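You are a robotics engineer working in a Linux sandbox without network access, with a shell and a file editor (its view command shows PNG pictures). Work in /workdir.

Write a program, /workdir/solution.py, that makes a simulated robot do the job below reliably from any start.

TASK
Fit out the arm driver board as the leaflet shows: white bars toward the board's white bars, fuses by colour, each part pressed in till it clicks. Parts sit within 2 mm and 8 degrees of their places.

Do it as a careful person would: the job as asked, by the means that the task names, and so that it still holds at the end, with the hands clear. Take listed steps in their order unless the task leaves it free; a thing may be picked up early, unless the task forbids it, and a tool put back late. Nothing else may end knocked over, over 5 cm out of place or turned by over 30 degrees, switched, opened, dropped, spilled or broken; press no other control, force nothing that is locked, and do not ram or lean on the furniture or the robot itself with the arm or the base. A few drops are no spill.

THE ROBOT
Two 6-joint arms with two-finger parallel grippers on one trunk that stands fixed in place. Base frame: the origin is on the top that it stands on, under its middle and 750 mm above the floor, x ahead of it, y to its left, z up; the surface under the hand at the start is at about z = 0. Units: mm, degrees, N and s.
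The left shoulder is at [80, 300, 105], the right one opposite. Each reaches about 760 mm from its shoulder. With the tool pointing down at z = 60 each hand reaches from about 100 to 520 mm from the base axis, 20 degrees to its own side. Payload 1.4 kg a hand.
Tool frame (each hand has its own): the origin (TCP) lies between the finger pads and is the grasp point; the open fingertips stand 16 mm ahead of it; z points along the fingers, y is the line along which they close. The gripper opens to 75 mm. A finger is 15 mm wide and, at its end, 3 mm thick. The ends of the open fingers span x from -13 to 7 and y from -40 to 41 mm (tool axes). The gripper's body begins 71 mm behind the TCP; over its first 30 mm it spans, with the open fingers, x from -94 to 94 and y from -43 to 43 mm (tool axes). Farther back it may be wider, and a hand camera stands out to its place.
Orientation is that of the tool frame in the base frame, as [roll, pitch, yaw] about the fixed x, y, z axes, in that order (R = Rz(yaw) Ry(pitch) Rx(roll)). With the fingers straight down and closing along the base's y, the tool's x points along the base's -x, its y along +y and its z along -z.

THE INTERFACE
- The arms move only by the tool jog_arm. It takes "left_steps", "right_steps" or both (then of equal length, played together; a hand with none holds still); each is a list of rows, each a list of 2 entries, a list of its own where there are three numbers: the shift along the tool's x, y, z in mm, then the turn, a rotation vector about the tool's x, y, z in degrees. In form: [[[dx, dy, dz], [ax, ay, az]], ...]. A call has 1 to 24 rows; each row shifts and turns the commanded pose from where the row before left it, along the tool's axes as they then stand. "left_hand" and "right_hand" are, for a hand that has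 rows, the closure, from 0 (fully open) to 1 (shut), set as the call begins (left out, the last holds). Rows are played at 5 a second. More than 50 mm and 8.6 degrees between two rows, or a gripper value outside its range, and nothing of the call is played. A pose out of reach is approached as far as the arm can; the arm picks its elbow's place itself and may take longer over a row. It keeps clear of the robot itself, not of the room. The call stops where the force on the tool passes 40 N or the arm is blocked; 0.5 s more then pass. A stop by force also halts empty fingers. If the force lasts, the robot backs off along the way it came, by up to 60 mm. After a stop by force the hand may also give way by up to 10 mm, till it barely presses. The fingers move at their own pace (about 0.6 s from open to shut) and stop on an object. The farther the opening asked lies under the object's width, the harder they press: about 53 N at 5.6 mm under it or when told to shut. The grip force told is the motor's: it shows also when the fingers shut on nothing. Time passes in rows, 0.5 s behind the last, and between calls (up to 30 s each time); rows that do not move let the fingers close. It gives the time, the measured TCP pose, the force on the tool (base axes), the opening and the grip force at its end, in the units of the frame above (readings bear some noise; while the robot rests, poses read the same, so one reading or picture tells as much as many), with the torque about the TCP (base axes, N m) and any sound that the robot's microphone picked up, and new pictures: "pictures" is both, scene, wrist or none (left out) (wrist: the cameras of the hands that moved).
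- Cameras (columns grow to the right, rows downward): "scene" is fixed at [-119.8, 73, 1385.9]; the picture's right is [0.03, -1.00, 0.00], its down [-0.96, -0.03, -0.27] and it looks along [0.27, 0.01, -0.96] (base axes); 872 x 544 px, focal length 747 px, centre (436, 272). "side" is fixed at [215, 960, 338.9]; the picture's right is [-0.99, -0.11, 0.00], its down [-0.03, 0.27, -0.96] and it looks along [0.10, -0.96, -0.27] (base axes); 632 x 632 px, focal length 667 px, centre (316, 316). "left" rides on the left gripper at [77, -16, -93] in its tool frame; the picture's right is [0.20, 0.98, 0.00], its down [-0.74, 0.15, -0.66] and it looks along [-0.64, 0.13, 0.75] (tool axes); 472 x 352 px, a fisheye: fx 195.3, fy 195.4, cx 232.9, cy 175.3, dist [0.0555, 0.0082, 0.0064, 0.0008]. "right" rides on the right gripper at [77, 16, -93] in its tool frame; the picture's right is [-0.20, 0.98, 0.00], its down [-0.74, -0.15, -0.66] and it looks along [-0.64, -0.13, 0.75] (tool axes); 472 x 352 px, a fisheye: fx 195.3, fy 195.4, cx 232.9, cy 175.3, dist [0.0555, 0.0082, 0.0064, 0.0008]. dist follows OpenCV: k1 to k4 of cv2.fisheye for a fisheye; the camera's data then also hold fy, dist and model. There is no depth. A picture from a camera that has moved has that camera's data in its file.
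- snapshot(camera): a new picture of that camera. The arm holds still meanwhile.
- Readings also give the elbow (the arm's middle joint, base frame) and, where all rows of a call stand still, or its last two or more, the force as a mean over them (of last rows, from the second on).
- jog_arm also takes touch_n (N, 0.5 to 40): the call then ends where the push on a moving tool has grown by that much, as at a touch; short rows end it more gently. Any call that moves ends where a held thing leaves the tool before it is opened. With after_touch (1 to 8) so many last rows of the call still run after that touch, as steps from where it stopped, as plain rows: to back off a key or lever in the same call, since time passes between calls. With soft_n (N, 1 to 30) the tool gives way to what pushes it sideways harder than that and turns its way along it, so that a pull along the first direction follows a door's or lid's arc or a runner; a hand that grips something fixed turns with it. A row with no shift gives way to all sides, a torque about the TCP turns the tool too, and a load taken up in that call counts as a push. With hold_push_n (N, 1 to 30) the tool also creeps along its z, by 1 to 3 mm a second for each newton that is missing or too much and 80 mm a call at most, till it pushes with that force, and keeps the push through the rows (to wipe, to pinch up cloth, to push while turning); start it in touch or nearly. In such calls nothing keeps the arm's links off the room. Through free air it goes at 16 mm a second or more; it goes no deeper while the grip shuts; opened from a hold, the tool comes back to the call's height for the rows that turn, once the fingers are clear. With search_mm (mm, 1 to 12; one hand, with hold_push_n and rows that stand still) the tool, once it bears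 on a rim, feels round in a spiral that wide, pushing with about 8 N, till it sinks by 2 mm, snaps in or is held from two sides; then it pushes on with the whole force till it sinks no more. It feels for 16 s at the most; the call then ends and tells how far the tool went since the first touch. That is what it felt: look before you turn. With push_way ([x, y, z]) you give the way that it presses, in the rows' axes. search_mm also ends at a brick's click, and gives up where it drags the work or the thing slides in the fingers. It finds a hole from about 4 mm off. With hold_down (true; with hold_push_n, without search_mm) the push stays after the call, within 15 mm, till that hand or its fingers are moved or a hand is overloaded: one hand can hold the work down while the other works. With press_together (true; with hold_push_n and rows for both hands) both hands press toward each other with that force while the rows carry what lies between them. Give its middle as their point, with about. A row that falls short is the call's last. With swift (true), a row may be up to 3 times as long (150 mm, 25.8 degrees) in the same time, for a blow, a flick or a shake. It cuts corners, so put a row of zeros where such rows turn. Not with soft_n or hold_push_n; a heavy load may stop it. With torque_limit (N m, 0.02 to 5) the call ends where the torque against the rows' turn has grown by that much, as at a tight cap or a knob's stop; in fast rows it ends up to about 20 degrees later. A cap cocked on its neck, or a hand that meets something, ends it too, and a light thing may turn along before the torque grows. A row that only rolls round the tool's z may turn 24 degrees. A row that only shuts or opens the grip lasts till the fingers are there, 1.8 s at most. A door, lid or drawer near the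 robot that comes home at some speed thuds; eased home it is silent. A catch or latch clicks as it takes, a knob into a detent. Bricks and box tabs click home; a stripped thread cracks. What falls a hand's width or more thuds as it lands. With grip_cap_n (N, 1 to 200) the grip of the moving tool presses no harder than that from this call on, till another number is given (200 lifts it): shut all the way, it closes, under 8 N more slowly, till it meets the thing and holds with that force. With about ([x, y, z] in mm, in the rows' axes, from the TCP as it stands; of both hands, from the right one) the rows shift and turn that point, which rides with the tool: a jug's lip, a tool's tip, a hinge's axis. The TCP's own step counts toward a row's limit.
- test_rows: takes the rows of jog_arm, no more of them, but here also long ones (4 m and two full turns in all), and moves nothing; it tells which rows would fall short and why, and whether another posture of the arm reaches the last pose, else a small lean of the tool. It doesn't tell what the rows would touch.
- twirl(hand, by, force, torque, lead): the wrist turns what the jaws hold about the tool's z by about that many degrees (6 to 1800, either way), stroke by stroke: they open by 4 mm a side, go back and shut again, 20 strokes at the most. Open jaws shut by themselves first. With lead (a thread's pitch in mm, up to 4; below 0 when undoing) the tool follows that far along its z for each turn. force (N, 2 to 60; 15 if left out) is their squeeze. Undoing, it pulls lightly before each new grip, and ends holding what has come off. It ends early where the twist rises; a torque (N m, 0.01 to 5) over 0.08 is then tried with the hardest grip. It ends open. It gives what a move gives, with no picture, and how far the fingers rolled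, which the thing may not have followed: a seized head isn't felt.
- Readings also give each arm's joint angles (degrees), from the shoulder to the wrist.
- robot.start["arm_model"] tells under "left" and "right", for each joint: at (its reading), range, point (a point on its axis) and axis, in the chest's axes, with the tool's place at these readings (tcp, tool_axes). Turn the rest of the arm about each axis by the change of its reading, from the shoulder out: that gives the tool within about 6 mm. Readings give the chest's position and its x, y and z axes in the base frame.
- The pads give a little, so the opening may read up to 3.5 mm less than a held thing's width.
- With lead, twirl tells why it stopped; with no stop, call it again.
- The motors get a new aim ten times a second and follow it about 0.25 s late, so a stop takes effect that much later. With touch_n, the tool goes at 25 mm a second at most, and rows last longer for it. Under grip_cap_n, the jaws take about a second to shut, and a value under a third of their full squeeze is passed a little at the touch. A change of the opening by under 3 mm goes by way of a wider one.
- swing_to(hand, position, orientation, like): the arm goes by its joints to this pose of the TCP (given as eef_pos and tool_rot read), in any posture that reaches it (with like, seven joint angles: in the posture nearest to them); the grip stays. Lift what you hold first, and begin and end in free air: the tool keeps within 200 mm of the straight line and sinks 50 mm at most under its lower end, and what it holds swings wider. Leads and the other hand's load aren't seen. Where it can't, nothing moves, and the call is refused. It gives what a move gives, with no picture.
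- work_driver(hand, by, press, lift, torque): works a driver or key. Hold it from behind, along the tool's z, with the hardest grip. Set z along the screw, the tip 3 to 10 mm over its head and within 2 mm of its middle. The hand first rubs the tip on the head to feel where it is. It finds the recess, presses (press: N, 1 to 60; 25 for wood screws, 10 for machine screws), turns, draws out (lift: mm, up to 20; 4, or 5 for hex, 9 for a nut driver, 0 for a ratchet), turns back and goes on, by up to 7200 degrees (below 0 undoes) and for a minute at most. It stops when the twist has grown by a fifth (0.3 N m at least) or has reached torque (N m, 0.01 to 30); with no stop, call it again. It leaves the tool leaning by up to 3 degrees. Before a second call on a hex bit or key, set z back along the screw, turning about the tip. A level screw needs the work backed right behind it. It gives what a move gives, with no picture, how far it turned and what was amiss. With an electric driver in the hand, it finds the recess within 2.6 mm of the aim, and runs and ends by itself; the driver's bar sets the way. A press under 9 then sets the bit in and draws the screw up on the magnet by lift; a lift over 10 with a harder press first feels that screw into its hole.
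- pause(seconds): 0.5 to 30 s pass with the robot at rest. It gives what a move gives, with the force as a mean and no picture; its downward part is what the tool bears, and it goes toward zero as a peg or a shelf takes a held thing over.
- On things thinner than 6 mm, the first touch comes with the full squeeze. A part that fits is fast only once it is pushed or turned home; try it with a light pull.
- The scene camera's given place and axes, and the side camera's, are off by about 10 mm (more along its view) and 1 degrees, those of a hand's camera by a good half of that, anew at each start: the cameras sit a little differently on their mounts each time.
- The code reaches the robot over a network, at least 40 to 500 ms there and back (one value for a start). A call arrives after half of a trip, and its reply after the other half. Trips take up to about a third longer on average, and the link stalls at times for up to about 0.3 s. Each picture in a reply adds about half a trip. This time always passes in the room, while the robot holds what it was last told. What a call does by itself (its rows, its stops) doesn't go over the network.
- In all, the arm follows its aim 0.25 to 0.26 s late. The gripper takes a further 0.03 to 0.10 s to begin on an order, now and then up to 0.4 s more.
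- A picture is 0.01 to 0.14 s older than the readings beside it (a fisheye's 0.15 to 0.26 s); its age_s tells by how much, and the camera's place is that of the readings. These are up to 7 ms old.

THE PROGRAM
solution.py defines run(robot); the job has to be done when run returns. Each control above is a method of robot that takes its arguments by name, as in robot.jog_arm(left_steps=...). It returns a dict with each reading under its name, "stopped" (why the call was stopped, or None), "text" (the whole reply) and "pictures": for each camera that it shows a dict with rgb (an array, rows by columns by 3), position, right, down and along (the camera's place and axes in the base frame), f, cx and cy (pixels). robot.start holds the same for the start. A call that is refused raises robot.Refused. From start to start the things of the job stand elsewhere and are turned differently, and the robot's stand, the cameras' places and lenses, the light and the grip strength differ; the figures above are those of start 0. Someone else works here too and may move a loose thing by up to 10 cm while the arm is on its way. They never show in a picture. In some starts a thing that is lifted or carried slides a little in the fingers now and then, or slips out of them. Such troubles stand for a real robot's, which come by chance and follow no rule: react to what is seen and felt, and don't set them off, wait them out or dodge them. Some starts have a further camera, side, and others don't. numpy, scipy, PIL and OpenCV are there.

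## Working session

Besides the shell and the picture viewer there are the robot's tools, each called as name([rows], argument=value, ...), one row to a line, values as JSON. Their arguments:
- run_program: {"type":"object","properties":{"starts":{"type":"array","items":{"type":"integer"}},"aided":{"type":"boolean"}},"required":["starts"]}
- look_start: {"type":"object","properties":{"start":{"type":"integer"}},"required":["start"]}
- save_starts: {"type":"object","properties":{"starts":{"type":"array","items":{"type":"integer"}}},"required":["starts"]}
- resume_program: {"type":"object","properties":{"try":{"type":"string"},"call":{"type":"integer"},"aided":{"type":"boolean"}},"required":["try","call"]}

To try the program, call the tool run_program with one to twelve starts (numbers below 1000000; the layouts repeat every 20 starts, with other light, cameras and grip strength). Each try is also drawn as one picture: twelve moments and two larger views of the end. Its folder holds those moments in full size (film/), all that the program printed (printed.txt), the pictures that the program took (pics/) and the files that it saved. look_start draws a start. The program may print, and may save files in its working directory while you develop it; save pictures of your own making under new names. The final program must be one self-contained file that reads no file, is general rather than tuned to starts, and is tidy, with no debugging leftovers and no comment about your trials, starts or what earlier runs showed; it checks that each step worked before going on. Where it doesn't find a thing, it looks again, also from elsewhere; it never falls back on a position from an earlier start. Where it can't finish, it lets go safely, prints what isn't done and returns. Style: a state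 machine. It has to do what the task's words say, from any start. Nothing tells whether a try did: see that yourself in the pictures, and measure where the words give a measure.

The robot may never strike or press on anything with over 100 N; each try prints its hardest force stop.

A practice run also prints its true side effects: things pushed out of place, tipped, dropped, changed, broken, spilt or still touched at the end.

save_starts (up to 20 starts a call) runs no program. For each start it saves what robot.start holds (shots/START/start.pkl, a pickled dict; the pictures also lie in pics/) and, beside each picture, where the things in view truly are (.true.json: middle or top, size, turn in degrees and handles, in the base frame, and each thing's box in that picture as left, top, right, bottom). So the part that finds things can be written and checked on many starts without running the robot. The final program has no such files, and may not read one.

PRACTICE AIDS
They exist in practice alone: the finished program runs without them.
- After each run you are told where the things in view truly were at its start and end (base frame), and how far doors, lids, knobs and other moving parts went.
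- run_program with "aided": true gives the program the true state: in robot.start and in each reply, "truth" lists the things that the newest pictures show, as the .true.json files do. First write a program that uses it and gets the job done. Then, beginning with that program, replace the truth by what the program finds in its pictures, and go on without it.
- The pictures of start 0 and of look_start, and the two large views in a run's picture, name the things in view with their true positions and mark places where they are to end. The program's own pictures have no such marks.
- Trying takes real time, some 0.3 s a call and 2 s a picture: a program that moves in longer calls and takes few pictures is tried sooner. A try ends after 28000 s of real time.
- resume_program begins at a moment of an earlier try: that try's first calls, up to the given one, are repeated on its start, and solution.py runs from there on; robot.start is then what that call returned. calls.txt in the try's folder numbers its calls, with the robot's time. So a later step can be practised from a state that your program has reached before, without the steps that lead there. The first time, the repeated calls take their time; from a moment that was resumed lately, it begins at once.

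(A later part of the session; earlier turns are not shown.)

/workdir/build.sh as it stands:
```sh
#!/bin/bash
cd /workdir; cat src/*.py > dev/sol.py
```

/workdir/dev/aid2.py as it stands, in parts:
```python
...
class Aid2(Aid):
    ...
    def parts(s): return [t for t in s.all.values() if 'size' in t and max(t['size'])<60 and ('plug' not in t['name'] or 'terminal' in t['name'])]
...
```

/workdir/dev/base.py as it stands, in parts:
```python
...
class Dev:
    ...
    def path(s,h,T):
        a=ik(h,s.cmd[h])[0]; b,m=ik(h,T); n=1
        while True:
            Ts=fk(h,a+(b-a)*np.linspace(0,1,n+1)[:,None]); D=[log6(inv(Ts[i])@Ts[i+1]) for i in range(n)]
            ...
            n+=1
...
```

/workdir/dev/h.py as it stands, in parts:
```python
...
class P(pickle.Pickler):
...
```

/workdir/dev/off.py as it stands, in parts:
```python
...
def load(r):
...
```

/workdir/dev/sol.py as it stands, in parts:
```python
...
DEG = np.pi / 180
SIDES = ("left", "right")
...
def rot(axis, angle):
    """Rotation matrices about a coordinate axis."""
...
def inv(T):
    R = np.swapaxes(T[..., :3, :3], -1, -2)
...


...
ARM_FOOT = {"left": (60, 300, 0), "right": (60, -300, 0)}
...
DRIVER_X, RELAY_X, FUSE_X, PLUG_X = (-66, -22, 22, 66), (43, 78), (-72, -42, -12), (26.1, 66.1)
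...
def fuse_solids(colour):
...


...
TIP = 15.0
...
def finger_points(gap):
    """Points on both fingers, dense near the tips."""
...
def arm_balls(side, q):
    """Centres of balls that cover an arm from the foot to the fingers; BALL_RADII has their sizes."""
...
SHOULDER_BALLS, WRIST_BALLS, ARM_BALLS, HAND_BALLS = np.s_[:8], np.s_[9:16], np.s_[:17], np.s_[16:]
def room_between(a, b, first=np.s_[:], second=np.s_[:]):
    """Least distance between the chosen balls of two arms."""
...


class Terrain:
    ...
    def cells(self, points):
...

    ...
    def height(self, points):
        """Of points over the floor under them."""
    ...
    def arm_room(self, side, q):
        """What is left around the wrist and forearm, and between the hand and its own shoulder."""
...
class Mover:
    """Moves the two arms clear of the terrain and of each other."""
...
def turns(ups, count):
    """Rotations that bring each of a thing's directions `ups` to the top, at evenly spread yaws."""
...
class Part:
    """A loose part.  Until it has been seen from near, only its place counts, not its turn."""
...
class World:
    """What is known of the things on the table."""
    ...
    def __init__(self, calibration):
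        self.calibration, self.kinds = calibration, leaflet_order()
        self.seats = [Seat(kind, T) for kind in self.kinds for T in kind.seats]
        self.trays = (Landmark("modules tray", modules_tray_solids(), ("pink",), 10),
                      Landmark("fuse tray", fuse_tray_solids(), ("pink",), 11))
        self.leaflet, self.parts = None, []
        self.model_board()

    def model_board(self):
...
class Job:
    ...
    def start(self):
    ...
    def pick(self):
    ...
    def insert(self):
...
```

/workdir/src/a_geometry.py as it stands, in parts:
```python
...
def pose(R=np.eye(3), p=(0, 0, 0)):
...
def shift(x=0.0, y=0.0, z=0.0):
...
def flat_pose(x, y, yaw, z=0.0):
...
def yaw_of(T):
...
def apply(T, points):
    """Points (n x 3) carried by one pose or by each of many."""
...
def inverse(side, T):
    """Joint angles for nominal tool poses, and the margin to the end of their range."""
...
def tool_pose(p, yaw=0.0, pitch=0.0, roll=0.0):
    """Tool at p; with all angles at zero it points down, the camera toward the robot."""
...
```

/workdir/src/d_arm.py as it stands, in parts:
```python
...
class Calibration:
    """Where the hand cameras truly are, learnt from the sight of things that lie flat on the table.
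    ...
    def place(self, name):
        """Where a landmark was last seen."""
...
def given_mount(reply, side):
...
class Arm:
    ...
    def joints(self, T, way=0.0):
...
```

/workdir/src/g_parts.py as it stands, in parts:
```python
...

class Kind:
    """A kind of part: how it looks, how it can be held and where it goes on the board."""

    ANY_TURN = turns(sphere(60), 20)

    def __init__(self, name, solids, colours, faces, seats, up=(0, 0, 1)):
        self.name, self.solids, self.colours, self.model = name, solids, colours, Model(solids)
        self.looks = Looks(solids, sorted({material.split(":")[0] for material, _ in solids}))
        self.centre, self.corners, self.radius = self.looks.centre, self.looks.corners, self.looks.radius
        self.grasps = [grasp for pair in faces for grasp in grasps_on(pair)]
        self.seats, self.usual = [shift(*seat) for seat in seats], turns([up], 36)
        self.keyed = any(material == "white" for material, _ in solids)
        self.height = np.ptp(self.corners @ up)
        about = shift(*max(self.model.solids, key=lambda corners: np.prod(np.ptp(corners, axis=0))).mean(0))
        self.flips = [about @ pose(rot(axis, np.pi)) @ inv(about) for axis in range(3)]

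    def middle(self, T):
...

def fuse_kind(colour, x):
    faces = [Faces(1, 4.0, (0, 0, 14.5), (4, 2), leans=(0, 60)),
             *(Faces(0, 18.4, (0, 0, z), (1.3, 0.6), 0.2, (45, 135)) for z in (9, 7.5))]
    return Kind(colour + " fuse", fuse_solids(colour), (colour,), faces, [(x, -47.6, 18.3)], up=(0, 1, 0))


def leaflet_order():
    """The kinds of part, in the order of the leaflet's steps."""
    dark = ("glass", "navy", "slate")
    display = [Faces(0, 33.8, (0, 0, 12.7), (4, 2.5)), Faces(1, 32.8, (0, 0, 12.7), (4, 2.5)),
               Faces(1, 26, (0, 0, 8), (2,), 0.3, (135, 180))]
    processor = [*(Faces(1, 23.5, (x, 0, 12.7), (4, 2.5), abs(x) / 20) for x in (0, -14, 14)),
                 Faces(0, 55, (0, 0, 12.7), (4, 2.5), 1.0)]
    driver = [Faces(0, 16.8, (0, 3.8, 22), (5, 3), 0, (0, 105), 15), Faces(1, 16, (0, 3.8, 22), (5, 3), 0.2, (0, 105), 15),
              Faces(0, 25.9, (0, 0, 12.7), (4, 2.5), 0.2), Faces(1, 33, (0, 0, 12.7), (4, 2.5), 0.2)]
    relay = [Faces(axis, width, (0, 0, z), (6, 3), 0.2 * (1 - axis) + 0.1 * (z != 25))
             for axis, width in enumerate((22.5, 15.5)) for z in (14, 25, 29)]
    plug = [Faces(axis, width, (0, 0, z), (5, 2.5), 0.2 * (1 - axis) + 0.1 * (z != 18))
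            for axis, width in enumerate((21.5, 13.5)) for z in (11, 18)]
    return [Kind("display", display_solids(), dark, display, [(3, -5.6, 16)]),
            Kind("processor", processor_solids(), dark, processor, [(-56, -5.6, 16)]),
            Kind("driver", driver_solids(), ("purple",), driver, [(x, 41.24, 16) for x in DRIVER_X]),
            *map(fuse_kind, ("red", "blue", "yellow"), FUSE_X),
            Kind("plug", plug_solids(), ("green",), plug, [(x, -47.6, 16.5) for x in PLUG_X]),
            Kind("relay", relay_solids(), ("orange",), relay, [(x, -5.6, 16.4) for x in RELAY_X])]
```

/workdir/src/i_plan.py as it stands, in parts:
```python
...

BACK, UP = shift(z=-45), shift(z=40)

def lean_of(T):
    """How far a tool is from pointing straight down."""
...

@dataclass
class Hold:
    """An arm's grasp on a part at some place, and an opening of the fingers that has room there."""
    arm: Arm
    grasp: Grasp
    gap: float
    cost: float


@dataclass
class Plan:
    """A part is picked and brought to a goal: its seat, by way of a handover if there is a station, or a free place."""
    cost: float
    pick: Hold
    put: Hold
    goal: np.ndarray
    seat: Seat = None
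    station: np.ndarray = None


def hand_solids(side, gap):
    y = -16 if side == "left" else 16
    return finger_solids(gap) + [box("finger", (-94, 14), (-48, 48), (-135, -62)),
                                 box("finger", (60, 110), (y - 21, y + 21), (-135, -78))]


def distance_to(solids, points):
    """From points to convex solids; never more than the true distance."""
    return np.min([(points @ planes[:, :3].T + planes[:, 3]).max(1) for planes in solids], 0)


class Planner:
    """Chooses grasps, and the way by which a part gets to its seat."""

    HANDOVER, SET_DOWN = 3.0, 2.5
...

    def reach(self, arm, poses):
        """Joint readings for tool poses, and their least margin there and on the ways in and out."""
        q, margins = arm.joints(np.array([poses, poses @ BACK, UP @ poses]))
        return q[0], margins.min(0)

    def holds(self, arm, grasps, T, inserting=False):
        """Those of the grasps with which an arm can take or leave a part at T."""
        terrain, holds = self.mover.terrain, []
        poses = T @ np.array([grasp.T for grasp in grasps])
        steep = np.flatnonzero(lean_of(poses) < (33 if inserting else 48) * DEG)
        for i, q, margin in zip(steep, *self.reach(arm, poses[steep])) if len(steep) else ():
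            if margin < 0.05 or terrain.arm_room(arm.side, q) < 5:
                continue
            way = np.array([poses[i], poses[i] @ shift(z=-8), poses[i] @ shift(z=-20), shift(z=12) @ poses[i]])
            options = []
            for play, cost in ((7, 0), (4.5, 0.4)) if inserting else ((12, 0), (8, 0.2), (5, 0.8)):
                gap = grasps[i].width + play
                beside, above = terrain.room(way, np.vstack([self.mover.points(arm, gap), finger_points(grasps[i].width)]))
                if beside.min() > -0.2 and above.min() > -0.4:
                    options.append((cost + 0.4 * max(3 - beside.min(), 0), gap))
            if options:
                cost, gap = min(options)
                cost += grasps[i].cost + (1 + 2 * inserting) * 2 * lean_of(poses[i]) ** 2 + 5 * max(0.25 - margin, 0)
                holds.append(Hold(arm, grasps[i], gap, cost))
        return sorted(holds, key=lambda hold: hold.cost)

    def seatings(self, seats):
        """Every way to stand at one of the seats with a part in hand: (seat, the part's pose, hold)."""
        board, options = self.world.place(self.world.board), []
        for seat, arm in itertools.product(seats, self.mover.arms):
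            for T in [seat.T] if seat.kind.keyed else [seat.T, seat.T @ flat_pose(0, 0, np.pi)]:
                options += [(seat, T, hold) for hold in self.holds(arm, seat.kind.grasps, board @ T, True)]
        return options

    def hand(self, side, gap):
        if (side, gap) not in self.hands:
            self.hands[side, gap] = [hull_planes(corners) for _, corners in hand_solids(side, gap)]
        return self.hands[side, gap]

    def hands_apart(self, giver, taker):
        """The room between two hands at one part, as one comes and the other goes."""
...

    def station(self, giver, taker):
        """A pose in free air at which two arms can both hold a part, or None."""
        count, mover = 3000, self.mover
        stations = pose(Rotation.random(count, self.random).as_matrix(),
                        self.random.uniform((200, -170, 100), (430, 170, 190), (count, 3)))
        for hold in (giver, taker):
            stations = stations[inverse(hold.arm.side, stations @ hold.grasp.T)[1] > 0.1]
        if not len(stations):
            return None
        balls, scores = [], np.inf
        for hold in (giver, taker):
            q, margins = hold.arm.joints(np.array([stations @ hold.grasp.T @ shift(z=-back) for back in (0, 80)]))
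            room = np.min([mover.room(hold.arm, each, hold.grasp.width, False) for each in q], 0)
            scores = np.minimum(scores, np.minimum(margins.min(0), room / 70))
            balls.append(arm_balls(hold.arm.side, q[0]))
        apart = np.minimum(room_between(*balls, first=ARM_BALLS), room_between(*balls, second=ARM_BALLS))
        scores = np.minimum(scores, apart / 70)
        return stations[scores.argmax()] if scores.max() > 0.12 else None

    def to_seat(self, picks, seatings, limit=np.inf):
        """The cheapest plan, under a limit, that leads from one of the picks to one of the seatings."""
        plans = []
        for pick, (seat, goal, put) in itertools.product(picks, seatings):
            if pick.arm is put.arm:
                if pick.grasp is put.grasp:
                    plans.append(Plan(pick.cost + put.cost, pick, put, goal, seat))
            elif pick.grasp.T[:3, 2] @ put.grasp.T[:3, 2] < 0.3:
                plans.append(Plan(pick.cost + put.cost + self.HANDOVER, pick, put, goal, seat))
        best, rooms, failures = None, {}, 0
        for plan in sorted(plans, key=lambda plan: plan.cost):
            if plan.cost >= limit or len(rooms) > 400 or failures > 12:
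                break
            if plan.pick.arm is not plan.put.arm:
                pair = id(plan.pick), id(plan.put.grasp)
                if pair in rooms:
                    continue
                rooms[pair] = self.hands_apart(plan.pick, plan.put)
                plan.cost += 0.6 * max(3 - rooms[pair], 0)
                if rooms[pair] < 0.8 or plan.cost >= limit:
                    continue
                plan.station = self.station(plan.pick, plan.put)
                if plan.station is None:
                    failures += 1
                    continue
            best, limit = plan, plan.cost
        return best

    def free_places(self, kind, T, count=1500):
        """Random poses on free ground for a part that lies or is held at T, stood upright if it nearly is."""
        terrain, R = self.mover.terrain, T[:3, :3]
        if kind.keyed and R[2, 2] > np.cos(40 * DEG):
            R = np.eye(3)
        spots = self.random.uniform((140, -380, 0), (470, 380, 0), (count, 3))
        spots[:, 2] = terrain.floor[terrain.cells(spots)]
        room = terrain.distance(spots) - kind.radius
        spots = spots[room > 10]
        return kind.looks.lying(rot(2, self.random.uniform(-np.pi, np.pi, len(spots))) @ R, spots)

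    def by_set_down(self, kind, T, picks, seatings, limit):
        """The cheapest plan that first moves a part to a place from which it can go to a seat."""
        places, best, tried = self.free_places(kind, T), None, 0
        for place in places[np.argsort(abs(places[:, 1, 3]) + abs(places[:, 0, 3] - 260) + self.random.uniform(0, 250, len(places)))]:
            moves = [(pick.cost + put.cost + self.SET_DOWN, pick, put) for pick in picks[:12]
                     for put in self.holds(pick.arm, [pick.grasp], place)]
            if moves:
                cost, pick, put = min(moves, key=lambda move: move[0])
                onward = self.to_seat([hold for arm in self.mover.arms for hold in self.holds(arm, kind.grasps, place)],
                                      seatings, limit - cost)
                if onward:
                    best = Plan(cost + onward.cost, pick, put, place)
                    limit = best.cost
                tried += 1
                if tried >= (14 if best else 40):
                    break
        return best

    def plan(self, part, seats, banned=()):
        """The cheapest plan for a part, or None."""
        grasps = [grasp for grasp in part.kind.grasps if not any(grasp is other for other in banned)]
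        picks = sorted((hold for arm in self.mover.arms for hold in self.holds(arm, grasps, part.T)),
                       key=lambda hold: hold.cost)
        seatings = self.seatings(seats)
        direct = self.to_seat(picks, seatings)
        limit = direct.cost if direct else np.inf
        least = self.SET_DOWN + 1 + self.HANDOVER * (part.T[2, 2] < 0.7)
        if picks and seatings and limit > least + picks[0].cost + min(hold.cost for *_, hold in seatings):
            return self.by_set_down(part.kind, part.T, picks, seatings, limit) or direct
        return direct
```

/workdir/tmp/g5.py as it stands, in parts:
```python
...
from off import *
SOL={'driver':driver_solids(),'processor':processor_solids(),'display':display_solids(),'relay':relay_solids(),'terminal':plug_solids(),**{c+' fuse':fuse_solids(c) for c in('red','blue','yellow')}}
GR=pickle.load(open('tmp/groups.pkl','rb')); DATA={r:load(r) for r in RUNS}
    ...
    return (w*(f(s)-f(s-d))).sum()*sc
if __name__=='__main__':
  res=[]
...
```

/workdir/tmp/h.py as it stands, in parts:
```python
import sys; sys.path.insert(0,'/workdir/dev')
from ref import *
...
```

```bash
cd /workdir; python3 - <<'E'
import re
def sub(f,a,b,cnt=1):
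    s=open(f).read(); assert a in s,(f,a); open(f,'w').write(s.replace(a,b) if cnt==0 else s.replace(a,b,cnt))
def between(f,a,b,new):
    s=open(f).read(); i=s.index(a); j=s.index(b,i) if b else len(s); open(f,'w').write(s[:i]+new+s[j:])
f='src/g_parts.py'
between(f,'@dataclass\nclass Faces','class Kind','''@dataclass
class Faces:
    """Two opposite faces of a part that the fingers can close on, along one of its axes."""
    axis: int
    width: float
    middle: tuple
    depths: tuple            # how far the fingertips may reach past the middle, the best first
    cost: float = 0.0
    leans: tuple = (0, 180)  # of the fingers, from coming straight down against `up`
    deepest: float = np.inf  # no point of the fingers gets farther than this under the middle
    up: tuple = (0, 0, 1)


@dataclass(eq=False)
class Grasp:
    """The tool's pose in a part's frame."""
    T: np.ndarray
    width: float
    cost: float = 0.0
    slack: int = 0           # 1 once the part is held so, when less is asked of its margins


def grasps_on(faces):
    points, up = finger_points(faces.width), np.array(faces.up, float)
    for lean, turn, (rank, depth) in itertools.product(range(-165, 181, 15), (1, -1), enumerate(faces.depths)):
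        closing = turn * np.eye(3)[faces.axis]
        R = np.c_[np.cross(up, closing), closing, -up] @ rot(1, lean * DEG)
        T = pose(R, faces.middle) @ shift(0.3 * depth, 0, depth - TIP)
        lift = max(((faces.middle - apply(T, points)) @ up).max() - faces.deepest, 0)
        if faces.leans[0] <= abs(lean) <= faces.leans[1] and lift < 3:
            yield Grasp(pose(p=lift * up) @ T, faces.width, faces.cost + 0.3 * rank + 0.1 * lift)


''')
between(f,'def fuse_kind','def leaflet_order','''def fuse_kind(colour, x):
    faces = [Faces(1, 4.5, (0, 0, 14.5), (4, 2), leans=(0, 45))]
    for up in ((0, 1, 0), (0, -1, 0)):
        faces += [Faces(0, 18.4, (0, 0, z), (1.5,), 0.2, (0, 45), 1.5, up) for z in (9, 7.5)]
        faces.append(Faces(2, 18.8, (0, 0, 9.4), (1.5,), 1.0, (0, 45), 1.5, up))
    return Kind(colour + " fuse", fuse_solids(colour), (colour,), faces, [(x, -47.6, 18.3)], 24.9, up=(0, 1, 0))


''')
sub(f,'(5, 3), 0, (0, 105), 15), Faces(1, 16, (0, 3.8, 22), (5, 3), 0.2, (0, 105), 15)','(5, 3), 0, (0, 105), 7), Faces(1, 16, (0, 3.8, 22), (5, 3), 0.2, (0, 105), 7)')
sub(f,'[(3, -5.6, 16)])','[(3, -5.6, 18)], 23)'); sub(f,'[(-56, -5.6, 16)])','[(-56, -5.6, 18)], 23)'); sub(f,'[(x, 41.24, 16) for x in DRIVER_X])','[(x, 41.24, 18) for x in DRIVER_X], 23)')
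sub(f,'for x in PLUG_X])','for x in PLUG_X], 24.9)'); sub(f,'for x in RELAY_X])','for x in RELAY_X], 25.4)')
sub(f,'faces, seats, up=(0, 0, 1)):','faces, seats, socket_top, up=(0, 0, 1)):')
sub(f,'        self.keyed =','        self.travel = socket_top - seats[0][2]\n        self.keyed =')

f='src/i_plan.py'
sub(f,'BACK, UP = shift(z=-45), shift(z=40)','BACK, UP = shift(z=-45), shift(z=34)')
between(f,'    def reach(self','    def hand(self','''    def holds(self, arm, grasps, T, inserting=False):
        """Those of the grasps with which an arm can take or leave a part at T."""
        terrain, holds = self.mover.terrain, []
        for grasp in grasps:
            tool = T @ grasp.T
            if lean_of(tool) > ((33 if inserting else 48) + 8 * grasp.slack) * DEG:
                continue
            (q, *_), margins = arm.joints(np.array([tool, tool @ BACK, UP @ tool]))
            margin = (margins + grasp.slack * np.array([0.02, 0.07, 0.07])).min()
            if margin < 0.05 or terrain.arm_room(arm.side, q) < 5 - 5 * grasp.slack:
                continue
            way, options = np.array([tool, tool @ shift(z=-8), tool @ shift(z=-20), shift(z=12) @ tool]), []
            for play, cost in ((7, 0), (4.5, 0.4)) if inserting else ((12, 0), (8, 0.2), (5, 0.8)):
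                points = np.vstack([self.mover.points(arm, grasp.width + play), finger_points(grasp.width)])
                beside, above = (room.min() for room in terrain.room(way, points))
                if min(beside + 0.2, above + 0.6) > -1.2 * grasp.slack:
                    options.append((cost + 0.4 * max(3 - beside, 0), grasp.width + play))
            if options:
                cost, gap = min(options)
                cost += grasp.cost + (1 + 2 * inserting) * 2 * lean_of(tool) ** 2 + 5 * max(0.25 - margin, 0)
                holds.append(Hold(arm, grasp, gap, cost))
        return sorted(holds, key=lambda hold: hold.cost)

    def picks(self, grasps, T):
        return sorted((hold for arm in self.mover.arms for hold in self.holds(arm, grasps, T)), key=lambda hold: hold.cost)

    def seatings(self, seats, grasps):
        """Every way to stand at one of the seats with a part in hand: (seat, the part's pose, hold)."""
        board, options = self.world.place(self.world.board), []
        for seat, arm in itertools.product(seats, self.mover.arms):
            for T in [seat.T] if seat.kind.keyed else [seat.T, seat.T @ flat_pose(0, 0, np.pi)]:
                options += [(seat, T, hold) for hold in self.holds(arm, grasps, board @ T, True)]
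        return options

''')
between(f,'    def station(self','    def to_seat','''    def station(self, giver, taker):
        """A pose in free air at which the taker's shoulder alone brings its fingers straight onto the part, or None."""
        count, mover, draw = 3000, self.mover, self.random.uniform
        spots = draw((170, -230, 90), (440, 230, 270), (count, 3))
        out = spots - ARM_FOOT[taker.arm.side]
        bearing = np.arctan2(out[:, 1], out[:, 0])
        pitch = -np.arctan2(out[:, 2] - 105, np.hypot(out[:, 0], out[:, 1])) + draw(-12, 12, count) * DEG
        tools = tool_pose(spots, bearing, pitch, draw(-10, 10, count) * DEG) @ pose(rot(2, draw(-2, 2, count)))
        stations = tools @ inv(taker.grasp.T)
        for hold in (giver, taker):
            stations = stations[inverse(hold.arm.side, stations @ hold.grasp.T)[1] > 0.08]
        if not len(stations):
            return None
        balls, scores = [], np.inf
        for hold in (giver, taker):
            q, margins = hold.arm.joints(np.array([stations @ hold.grasp.T @ shift(z=-back) for back in (0, 70)]))
            room = np.min([mover.room(hold.arm, each, hold.grasp.width, False) for each in q], 0)
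            scores = np.minimum(scores, np.minimum(margins.min(0), room / 70))
            balls.append(arm_balls(hold.arm.side, q[0]))
        apart = np.minimum(room_between(*balls, first=ARM_BALLS), room_between(*balls, second=ARM_BALLS))
        scores = np.minimum(scores, apart / 70)
        return stations[scores.argmax()] if scores.max() > 0.07 else None

''')
sub(f,'''            elif pick.grasp.T[:3, 2] @ put.grasp.T[:3, 2] < 0.3:''','''            elif pick.grasp.T[:3, 2] @ put.grasp.T[:3, 2] < 0.3 and not put.grasp.slack:''')
sub(f,'if rooms[pair] < 0.8 or','if rooms[pair] < 0.8 - pick_slack(plan) or')
sub(f,'0.8 - pick_slack(plan)','0.8 - 0.8 * plan.pick.grasp.slack')
sub(f,'''                onward = self.to_seat([hold for arm in self.mover.arms for hold in self.holds(arm, kind.grasps, place)],
                                      seatings, limit - cost)''','''                onward = self.to_seat(self.picks(kind.grasps, place), seatings, limit - cost)''')
between(f,'    def plan(self, part',None,'''    def plan(self, kind, T, picks, seats):
        """The cheapest plan for a part at T that begins with one of the picks, or None."""
        seatings = self.seatings(seats, kind.grasps + [pick.grasp for pick in picks if pick.grasp.slack])
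        direct = self.to_seat(picks, seatings)
        limit = direct.cost if direct else np.inf
        least = self.SET_DOWN + 1 + self.HANDOVER * (T[2, 2] < 0.7)
        if picks and seatings and limit > least + picks[0].cost + min(hold.cost for *_, hold in seatings):
            return self.by_set_down(kind, T, picks, seatings, limit) or direct
        return direct
''')
E
./build.sh; cat > tmp/p.py <<'E'
import sys; sys.path.insert(0,'/workdir/dev')
from h import *
import json
def desc(p):
    if p is None: return 'NONE'
    h=lambda x:'%s w%.0f g%.0f c%.1f'%(x.arm.side[0],x.grasp.width,x.gap-x.grasp.width,x.cost)
    return '%.1f %s | %s | %s'%(p.cost,'hand%s'%p.station[:3,3].round() if p.station is not None else 'seat' if p.seat else 'down%s'%p.goal[:2,3].round(),h(p.pick),h(p.put))
def truth(s):
    T={}
    for f in glob.glob(f'/workdir/shots/{s}/pics/*.true.json'):
        d=json.load(open(f)); d=d if isinstance(d,list) else d.get('things',d)
        for t in d: T[(t['name'],tuple(t.get('centre',())))]=t
    return list(T.values())
def scene(s):
    class FR: start=pickle.load(open(f'/workdir/shots/{s}/start.pkl','rb'))
    cal=Calibration({k:given_mount(FR.start,k) for k in SIDES}); W=World(cal); P={}; mv=Mover(FR,cal); W.leaflet=None; tt=truth(s)
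    for t in tt:
        T=flat_pose(*t['centre'][:2],t['yaw']*DEG)
        if 'board' in t['name'] and 'leaf' not in t['name']: P['board']=T; W.leaflet=flat_pose(520,T[1,3],-90*DEG)
        elif 'tray' in t['name']: P['modules tray' if 'modules' in t['name'] else 'fuse tray']=T
    cal.place=P.get; ter=W.terrain()
    for t in tt:
        k=[k for k in W.kinds if k.name in t['name'].replace('terminal ','') and 'tray' not in t['name'] and 'board' not in t['name']]
        if not k: continue
        k=k[0]; R=rot(2,t['yaw']*DEG)@rot(0,t['tilt']*DEG) if not(k.name=='driver' and 60<t['tilt']<150) else rot(2,t['yaw']*DEG)@rot(1,t['tilt']*DEG)
        T=pose(R,t['centre']-R@k.centre); T=shift(z=-ter.height(apply(T,k.corners)).min())@T; W.parts.append(Part(k,T,1,True))
    return W,mv
if __name__=='__main__':
  for s in map(int,sys.argv[1:]):
    W,mv=scene(s); pl=Planner(mv,W); out=[]; t00=time.time()
    for seat in W.seats:
        p=[p for p in W.parts if p.kind is seat.kind][0]; mv.terrain=W.terrain(p)
        t0=time.time(); picks=pl.picks(p.kind.grasps,p.T); P=pl.plan(p.kind,p.T,picks,[seat])
        out.append('N' if P is None else ('H' if P.station is not None else 'S' if P.seat else 'D')+'%.0f'%P.cost)
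        if P is None or P.cost>7.5: print('  ',s,seat.kind.name[:6],p.middle[:2].round(),'%.0f'%(np.arccos(p.T[2,2])/DEG),len(picks),desc(P),'%.1fs'%(time.time()-t0),flush=True)
        W.parts.remove(p); seat.taken=True; W.model_board()
    print(s,' '.join(out),'%.0fs'%(time.time()-t00),flush=True)
E
export OMP_NUM_THREADS=1 OPENBLAS_NUM_THREADS=1; (python3 tmp/p.py 0 1 2 3 4 5 6 7 8 9 > tmp/pa.txt 2>&1 &  python3 tmp/p.py 10 11 12 13 14 15 16 17 18 19 > tmp/pb.txt 2>&1; wait); cat tmp/pa.txt tmp/pb.txt
```

```text
   0 driver [536. 371.] 0 0 NONE 0.3s
0 D4 S2 S0 N S0 S0 H7 H6 H6 S1 S2 S3 D3 19s
   1 red fu [ 229. -186.] 87 0 NONE 0.2s
   1 blue f [ 229. -276.] 87 0 NONE 0.2s
   1 yellow [ 181. -150.] 87 1 10.9 down[189.  17.] | r w18 g5 c1.2 | r w18 g5 c1.2 3.5s
1 S0 D5 S0 S1 S1 S1 N N D11 S0 D4 D3 S1 31s
   2 red fu [ 235. -342.] 87 1 10.9 down[205.  -4.] | r w18 g5 c1.2 | r w18 g5 c1.2 3.4s
   2 blue f [ 217. -427.] 116 0 NONE 0.2s
2 D3 S1 H4 S1 D3 S3 D11 N H7 S0 S0 D4 S0 30s
   3 displa [197.  68.] 0 0 NONE 0.3s
   3 proces [332. 112.] 24 0 NONE 0.5s
   3 driver [228. 151.] 0 0 NONE 0.7s
   3 driver [106. -58.] 0 0 NONE 0.4s
   3 driver [568. 214.] 0 0 NONE 0.4s
   3 driver [383. 353.] 0 0 NONE 0.4s
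   3 red fu [ 347. -460.] 87 0 NONE 0.2s
   3 blue f [ 173. -369.] 87 0 NONE 0.2s
   3 yellow [ 239. -458.] 87 0 NONE 0.2s
   3 plug [ 181. -255.] 0 0 NONE 0.4s
   3 plug [ 285. -195.] 0 0 NONE 0.5s
   3 relay [ 343. -355.] 0 0 NONE 0.7s
   3 relay [ 325. -468.] 0 0 NONE 0.6s
3 N N N N N N N N N N N N N 6s
Traceback (most recent call last):
  File "/workdir/tmp/p.py", line 30, in <module>
    W,mv=scene(s); pl=Planner(mv,W); out=[]; t00=time.time()
         ~~~~~^^^
  File "/workdir/tmp/p.py", line 18, in scene
    T=flat_pose(*t['centre'][:2],t['yaw']*DEG)
                                 ~^^^^^^^
KeyError: 'yaw'
Traceback (most recent call last):
  File "/workdir/tmp/p.py", line 30, in <module>
    W,mv=scene(s); pl=Planner(mv,W); out=[]; t00=time.time()
         ~~~~~^^^
  File "/workdir/tmp/p.py", line 18, in scene
    T=flat_pose(*t['centre'][:2],t['yaw']*DEG)
                                 ~^^^^^^^
KeyError: 'yaw'
```

```bash
cd /workdir; python3 - <<'E'
s=open('tmp/p.py').read()
s=s.replace("return list(T.values())","return [t for t in T.values() if 'yaw' in t]")
s=s.replace("    cal.place=P.get;","    for n,d in (('modules tray',275),('fuse tray',-275)): P.setdefault(n,flat_pose(360,P['board'][1,3]+d,-90*DEG))\n    cal.place=P.get;")
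open('tmp/p.py','w').write(s)
E
cat > tmp/p2.py <<'E'
from p import *
ims=[]
for s,name in ((1,'red fuse'),(1,'blue fuse'),(1,'yellow fuse'),(2,'red fuse'),(2,'blue fuse')):
    W,mv=scene(s); p=[p for p in W.parts if p.kind.name==name][0]; ter=W.terrain(p); arm=mv.arms[1]
    print(s,name,p.middle,W.place(W.trays[1])[:2,3],yaw_of(W.place(W.trays[1]))/DEG)
    for g in p.kind.grasps:
        tool=p.T@g.T
        if lean_of(tool)<20*DEG:
            (q,*_),m=arm.joints(np.array([tool,tool@BACK,UP@tool])); b,a=ter.room(tool,np.vstack([mv.points(arm,g.width+5),finger_points(g.width)]))
            if m[0]>0: print('   w%.1f lean %.0f margins %s armroom %.0f beside %.1f above %.1f'%(g.width,lean_of(tool)/DEG,m,ter.arm_room('right',q),b,a))
    c=ter.cells(p.middle); H=W.terrain().layers[c[0]-40:c[0]+40,c[1]-40:c[1]+40,0]; ims.append(cv2.resize(H*12,None,fx=3,fy=3,interpolation=0))
cv2.imwrite('tmp/s.png',np.hstack(ims))
E
python3 tmp/p2.py | head -40
```

```text
1 red fuse [ 229.   -186.      6.16] [ 360. -175.] -90.0
   w18.4 lean 12 margins [0.62 0.6  0.65] armroom 7 beside -1.5 above -0.6
   w18.4 lean 3 margins [0.61 0.42 0.47] armroom 34 beside -1.5 above -0.9
   w18.4 lean 18 margins [0.39 0.21 0.26] armroom 55 beside -1.0 above -0.8
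   w18.4 lean 12 margins [0.63 0.6  0.66] armroom 8 beside -1.4 above -0.7
   w18.4 lean 3 margins [0.61 0.42 0.47] armroom 36 beside -1.0 above -0.9
   w18.4 lean 18 margins [0.39 0.21 0.26] armroom 56 beside 0.0 above -0.9
   w18.8 lean 15 margins [0.24 0.19 0.24] armroom 85 beside -0.7 above -1.5
   w18.8 lean 15 margins [0.62 0.41 0.46] armroom 88 beside -1.5 above -1.5
   w18.8 lean 3 margins [0.48 0.39 0.44] armroom 86 beside -1.0 above -1.5
   w18.8 lean 3 margins [0.6  0.41 0.45] armroom 94 beside -1.5 above -1.5
   w18.8 lean 15 margins [0.62 0.41 0.46] armroom 85 beside -1.6 above -1.4
   w18.8 lean 15 margins [0.54 0.35 0.39] armroom 102 beside -0.9 above -1.4
1 blue fuse [ 229.   -276.      6.16] [ 360. -175.] -90.0
   w18.4 lean 12 margins [0.52 0.54 0.61] armroom -27 beside 2.5 above -0.6
   w18.4 lean 3 margins [0.61 0.41 0.46] armroom 3 beside 5.0 above -0.9
   w18.4 lean 18 margins [0.42 0.24 0.28] armroom 32 beside 5.0 above -0.8
   w18.4 lean 12 margins [0.53 0.55 0.61] armroom -25 beside 4.7 above -0.7
   w18.4 lean 3 margins [0.61 0.41 0.46] armroom 4 beside 5.0 above -0.9
   w18.4 lean 18 margins [0.42 0.24 0.28] armroom 33 beside 5.0 above -0.9
   w18.8 lean 15 margins [0.36 0.3  0.35] armroom 58 beside -0.9 above -1.5
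   w18.8 lean 15 margins [0.55 0.34 0.4 ] armroom 56 beside -1.5 above -1.5
   w18.8 lean 3 margins [0.57 0.36 0.41] armroom 56 beside -1.5 above -1.5
   w18.8 lean 3 margins [0.58 0.37 0.42] armroom 59 beside -1.5 above -1.5
   w18.8 lean 15 margins [0.57 0.36 0.41] armroom 57 beside -1.6 above -1.4
   w18.8 lean 15 margins [0.55 0.35 0.39] armroom 65 beside -5.2 above -1.4
1 yellow fuse [ 181.   -150.      2.16] [ 360. -175.] -90.0
   w18.4 lean 18 margins [0.39 0.32 0.39] armroom 75 beside 9.7 above -0.9
   w18.4 lean 12 margins [0.53 0.41 0.47] armroom 74 beside -3.7 above -0.6
   w18.4 lean 3 margins [0.6  0.44 0.49] armroom 74 beside 12.8 above -0.9
   w18.4 lean 3 margins [0.62 0.44 0.49] armroom 76 beside 5.4 above -0.9
   w18.4 lean 12 margins [0.63 0.43 0.48] armroom 19 beside 11.3 above -0.6
   w18.4 lean 18 margins [0.62 0.41 0.47] armroom 81 beside -0.1 above -0.8
   w18.4 lean 18 margins [0.38 0.31 0.38] armroom 75 beside 8.3 above -1.0
   w18.4 lean 12 margins [0.54 0.42 0.47] armroom 74 beside -3.7 above -0.7
   w18.4 lean 3 margins [0.6  0.44 0.49] armroom 74 beside 12.8 above -1.0
   w18.4 lean 3 margins [0.62 0.44 0.49] armroom 76 beside 4.6 above -0.9
   w18.4 lean 12 margins [0.63 0.43 0.48] armroom 19 beside 11.3 above -0.7
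   w18.4 lean 18 margins [0.62 0.41 0.46] armroom 81 beside -0.8 above -0.9
   w18.8 lean 15 margins [0.53 0.63 0.64] armroom -7 beside 9.3 above -1.5
```

View /workdir/tmp/s.png

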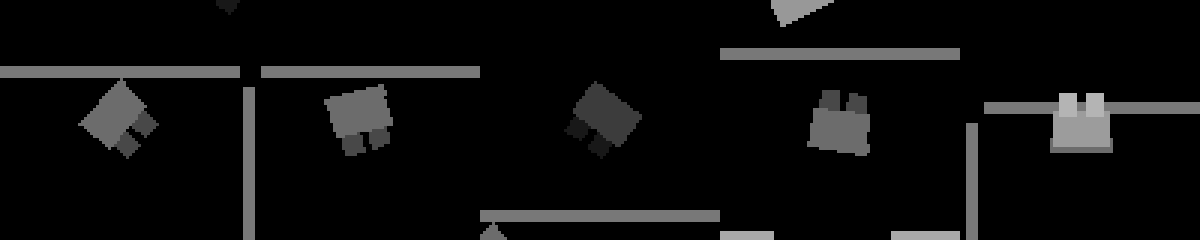

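```bash
cd /workdir; cat > dev/ed.py <<'E'
def sub(f,a,b,cnt=1):
    f='/workdir/'+f; s=open(f).read(); assert a in s,(f,a); open(f,'w').write(s.replace(a,b) if cnt==0 else s.replace(a,b,cnt))
def between(f,a,b,new):
    f='/workdir/'+f; s=open(f).read(); i=s.index(a); j=s.index(b,i) if b else len(s); open(f,'w').write(s[:i]+new+s[j:])
E
PYTHONPATH=dev python3 - <<'E'
from ed import *
f='src/i_plan.py'
sub(f,"way, options = np.array([tool, tool @ shift(z=-8), tool @ shift(z=-20), shift(z=12) @ tool]), []","way = shift(z=1.5) @ np.array([tool, tool @ shift(z=-8), tool @ shift(z=-20), shift(z=12) @ tool])\n            options = []")
sub(f,"min(beside + 0.2, above + 0.6)","min(beside + 0.2, above + 0.4)")
sub(f,'''        if kind.keyed and R[2, 2] > np.cos(40 * DEG):
            R = np.eye(3)
''','''        for up in kind.ups:
            if R[2] @ up > np.cos(45 * DEG):
                R = turns([up], 1)[0]
''')
sub(f,"stood upright if it nearly is","levelled if it nearly lies as usual")
f='src/g_parts.py'
sub(f,"socket_top, up=(0, 0, 1)):","socket_top, ups=((0, 0, 1),)):")
sub(f,"turns([up], 36)","turns(ups[:1], 36)")
sub(f,"self.height = np.ptp(self.corners @ up)","self.ups, self.height = ups, np.ptp(self.corners @ ups[0])")
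between(f,'def fuse_kind','def leaflet_order','''def fuse_kind(colour, x):
    faces, ups = [Faces(1, 4.5, (0, 0, 14.5), (4, 2), leans=(0, 45))], ((0, 1, 0), (0, -1, 0))
    for up in ups:
        faces += [Faces(0, 18.4, (0, 0, z), (1.5,), cost, (0, 45), 1.5, up) for z, cost in ((9, 0.2), (7.5, 0.2), (13, 0.4))]
        faces.append(Faces(2, 18.8, (0, 0, 9.4), (1.5,), 1.0, (0, 45), 1.5, up))
    return Kind(colour + " fuse", fuse_solids(colour), (colour,), faces, [(x, -47.6, 18.3)], 24.9, ups)


''')
E
./build.sh; export OMP_NUM_THREADS=1 OPENBLAS_NUM_THREADS=1; (python3 tmp/p.py 0 1 2 3 4 5 6 7 8 9 > tmp/pa.txt 2>&1 &  python3 tmp/p.py 10 11 12 13 14 15 16 17 18 19 > tmp/pb.txt 2>&1; wait); cat tmp/pa.txt tmp/pb.txt
```

```text
   0 driver [536. 371.] 0 0 NONE 0.4s
0 S2 S1 S0 N S0 S0 H5 H4 H5 S1 S1 S3 D3 19s
1 S0 D5 S0 S1 S1 S1 H6 H4 H4 S0 D4 D3 S1 31s
2 D3 S1 H4 S1 D3 S3 D7 H5 H4 S0 S0 D4 S0 33s
   3 red fu [ 347. -460.] 87 0 NONE 0.3s
   3 blue f [ 173. -369.] 87 7 8.5 down[224. -57.] | r w19 g12 c1.0 | r w19 g12 c1.0 6.5s
   3 yellow [ 239. -458.] 87 8 8.8 hand[251.  82. 122.] | r w18 g5 c3.0 | l w4 g7 c1.6 12.2s
3 S0 S0 S0 D7 S3 S3 N D9 H9 S0 S0 S1 S2 31s
   4 red fu [ 229. -427.] 87 6 7.9 hand[253.  82. 152.] | r w18 g5 c2.4 | l w4 g7 c1.3 0.4s
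   4 yellow [ 180. -315.] 87 6 8.9 down[274. -41.] | r w19 g12 c1.2 | r w19 g12 c1.2 4.5s
4 D3 S1 S1 S1 S3 S0 H8 H6 D9 S0 S1 S1 S0 15s
   5 driver [287. 304.] 180 28 NONE 12.8s
   5 red fu [ 206. -288.] 87 0 NONE 0.3s
   5 yellow [ 241. -170.] 87 11 8.5 down[ 270. -192.] | r w19 g12 c1.0 | r w19 g12 c1.0 6.9s
   5 plug [102. -39.] 0 0 NONE 0.6s
5 S1 S1 S0 S0 N S0 N D7 D9 N S0 S1 S1 32s
   6 red fu [ 177. -291.] 87 5 8.5 down[219.  19.] | r w19 g12 c1.0 | r w19 g12 c1.0 5.3s
6 S2 S0 D3 S2 S1 S3 D9 H5 H4 S0 S0 S3 S0 19s
   7 red fu [ 200. -483.] 87 5 10.2 down[162. -58.] | r w19 g12 c2.5 | r w19 g12 c1.2 5.1s
   7 blue f [ 277. -583.] 87 0 NONE 0.3s
   7 yellow [ 199. -411.] 87 1 11.2 down[266.  77.] | r w19 g8 c3.1 | r w19 g12 c1.7 4.1s
7 D3 S0 S0 S1 S2 D3 D10 N D11 S0 S0 S0 S0 26s
   8 yellow [ 229. -364.] 87 6 7.6 down[186. -36.] | r w18 g12 c0.4 | r w18 g12 c0.4 5.1s
8 S0 S3 D3 S1 S3 D3 H5 H4 D8 S0 S2 S1 S0 24s
   9 yellow [ 223. -188.] 87 4 9.5 down[219.  54.] | r w19 g12 c1.8 | r w19 g12 c1.2 6.1s
   9 relay [ 258. -425.] 0 0 NONE 0.8s
9 S0 D4 S2 D7 S1 S1 H6 H4 D10 S0 S4 N S1 27s
   10 red fu [ 230. -494.] 87 9 9.3 down[163. -15.] | r w18 g5 c2.4 | r w18 g12 c0.4 5.3s
   10 blue f [ 275. -596.] 87 8 9.7 down[317. -15.] | r w18 g5 c2.5 | r w18 g12 c0.6 5.1s
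   10 yellow [ 288. -439.] 87 6 8.5 down[291.  55.] | r w19 g12 c1.0 | r w19 g12 c1.0 6.5s
10 D3 D3 S1 S0 S0 D3 D9 D10 D9 S0 S0 S0 S1 40s
   11 red fu [ 160. -233.] 87 6 8.5 down[211. -74.] | r w19 g12 c1.0 | r w19 g12 c1.0 5.4s
11 D3 S3 S1 S2 S2 D3 D9 H6 H4 D7 S0 S1 S0 30s
12 S1 S1 S1 H4 S1 S1 H4 H6 H4 S1 S0 S0 S0 8s
13 D2 S2 S1 S1 S1 D3 D7 H7 D7 S0 S0 S1 S2 27s
   14 yellow [ 205. -244.] 131 0 NONE 0.1s
14 S0 S1 S1 S1 S1 S2 D7 D7 N S0 S0 S0 S1 19s
   15 red fu [ 223. -223.] 87 0 NONE 0.3s
   15 plug [ 91. -26.] 0 0 NONE 0.5s
15 S1 S2 S1 S1 S1 S1 N H4 H6 S1 N S0 S0 8s
16 S0 S1 D3 S1 S2 S1 H4 H7 H6 S0 D2 S1 S0 32s
17 D3 S1 S1 H4 S2 S2 H4 H4 H4 S1 S1 S1 H6 11s
18 S0 D7 D3 S1 S1 D3 H4 H4 H4 S0 S1 S0 S1 26s
19 D3 S3 S1 S2 S3 S1 H5 H7 H4 S1 S1 S0 S1 11s
```

```bash
cd /workdir; ls shots/15/pics shots/5/pics | tr '\n' ' '; python3 tmp/show.py 1 2 shots/15/pics/000_scene.png shots/5/pics/000_scene.png
```

```text
shots/15/pics: 000_left.json 000_left.png 000_left.true.json 000_right.json 000_right.png 000_right.true.json 000_scene.json 000_scene.png 000_scene.true.json 000_side.json 000_side.png 000_side.true.json  shots/5/pics: 000_left.json 000_left.png 000_left.true.json 000_right.json 000_right.png 000_right.true.json 000_scene.json 000_scene.png 000_scene.true.json 000_side.json 000_side.png 000_side.true.json (544, 1744, 3)
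```

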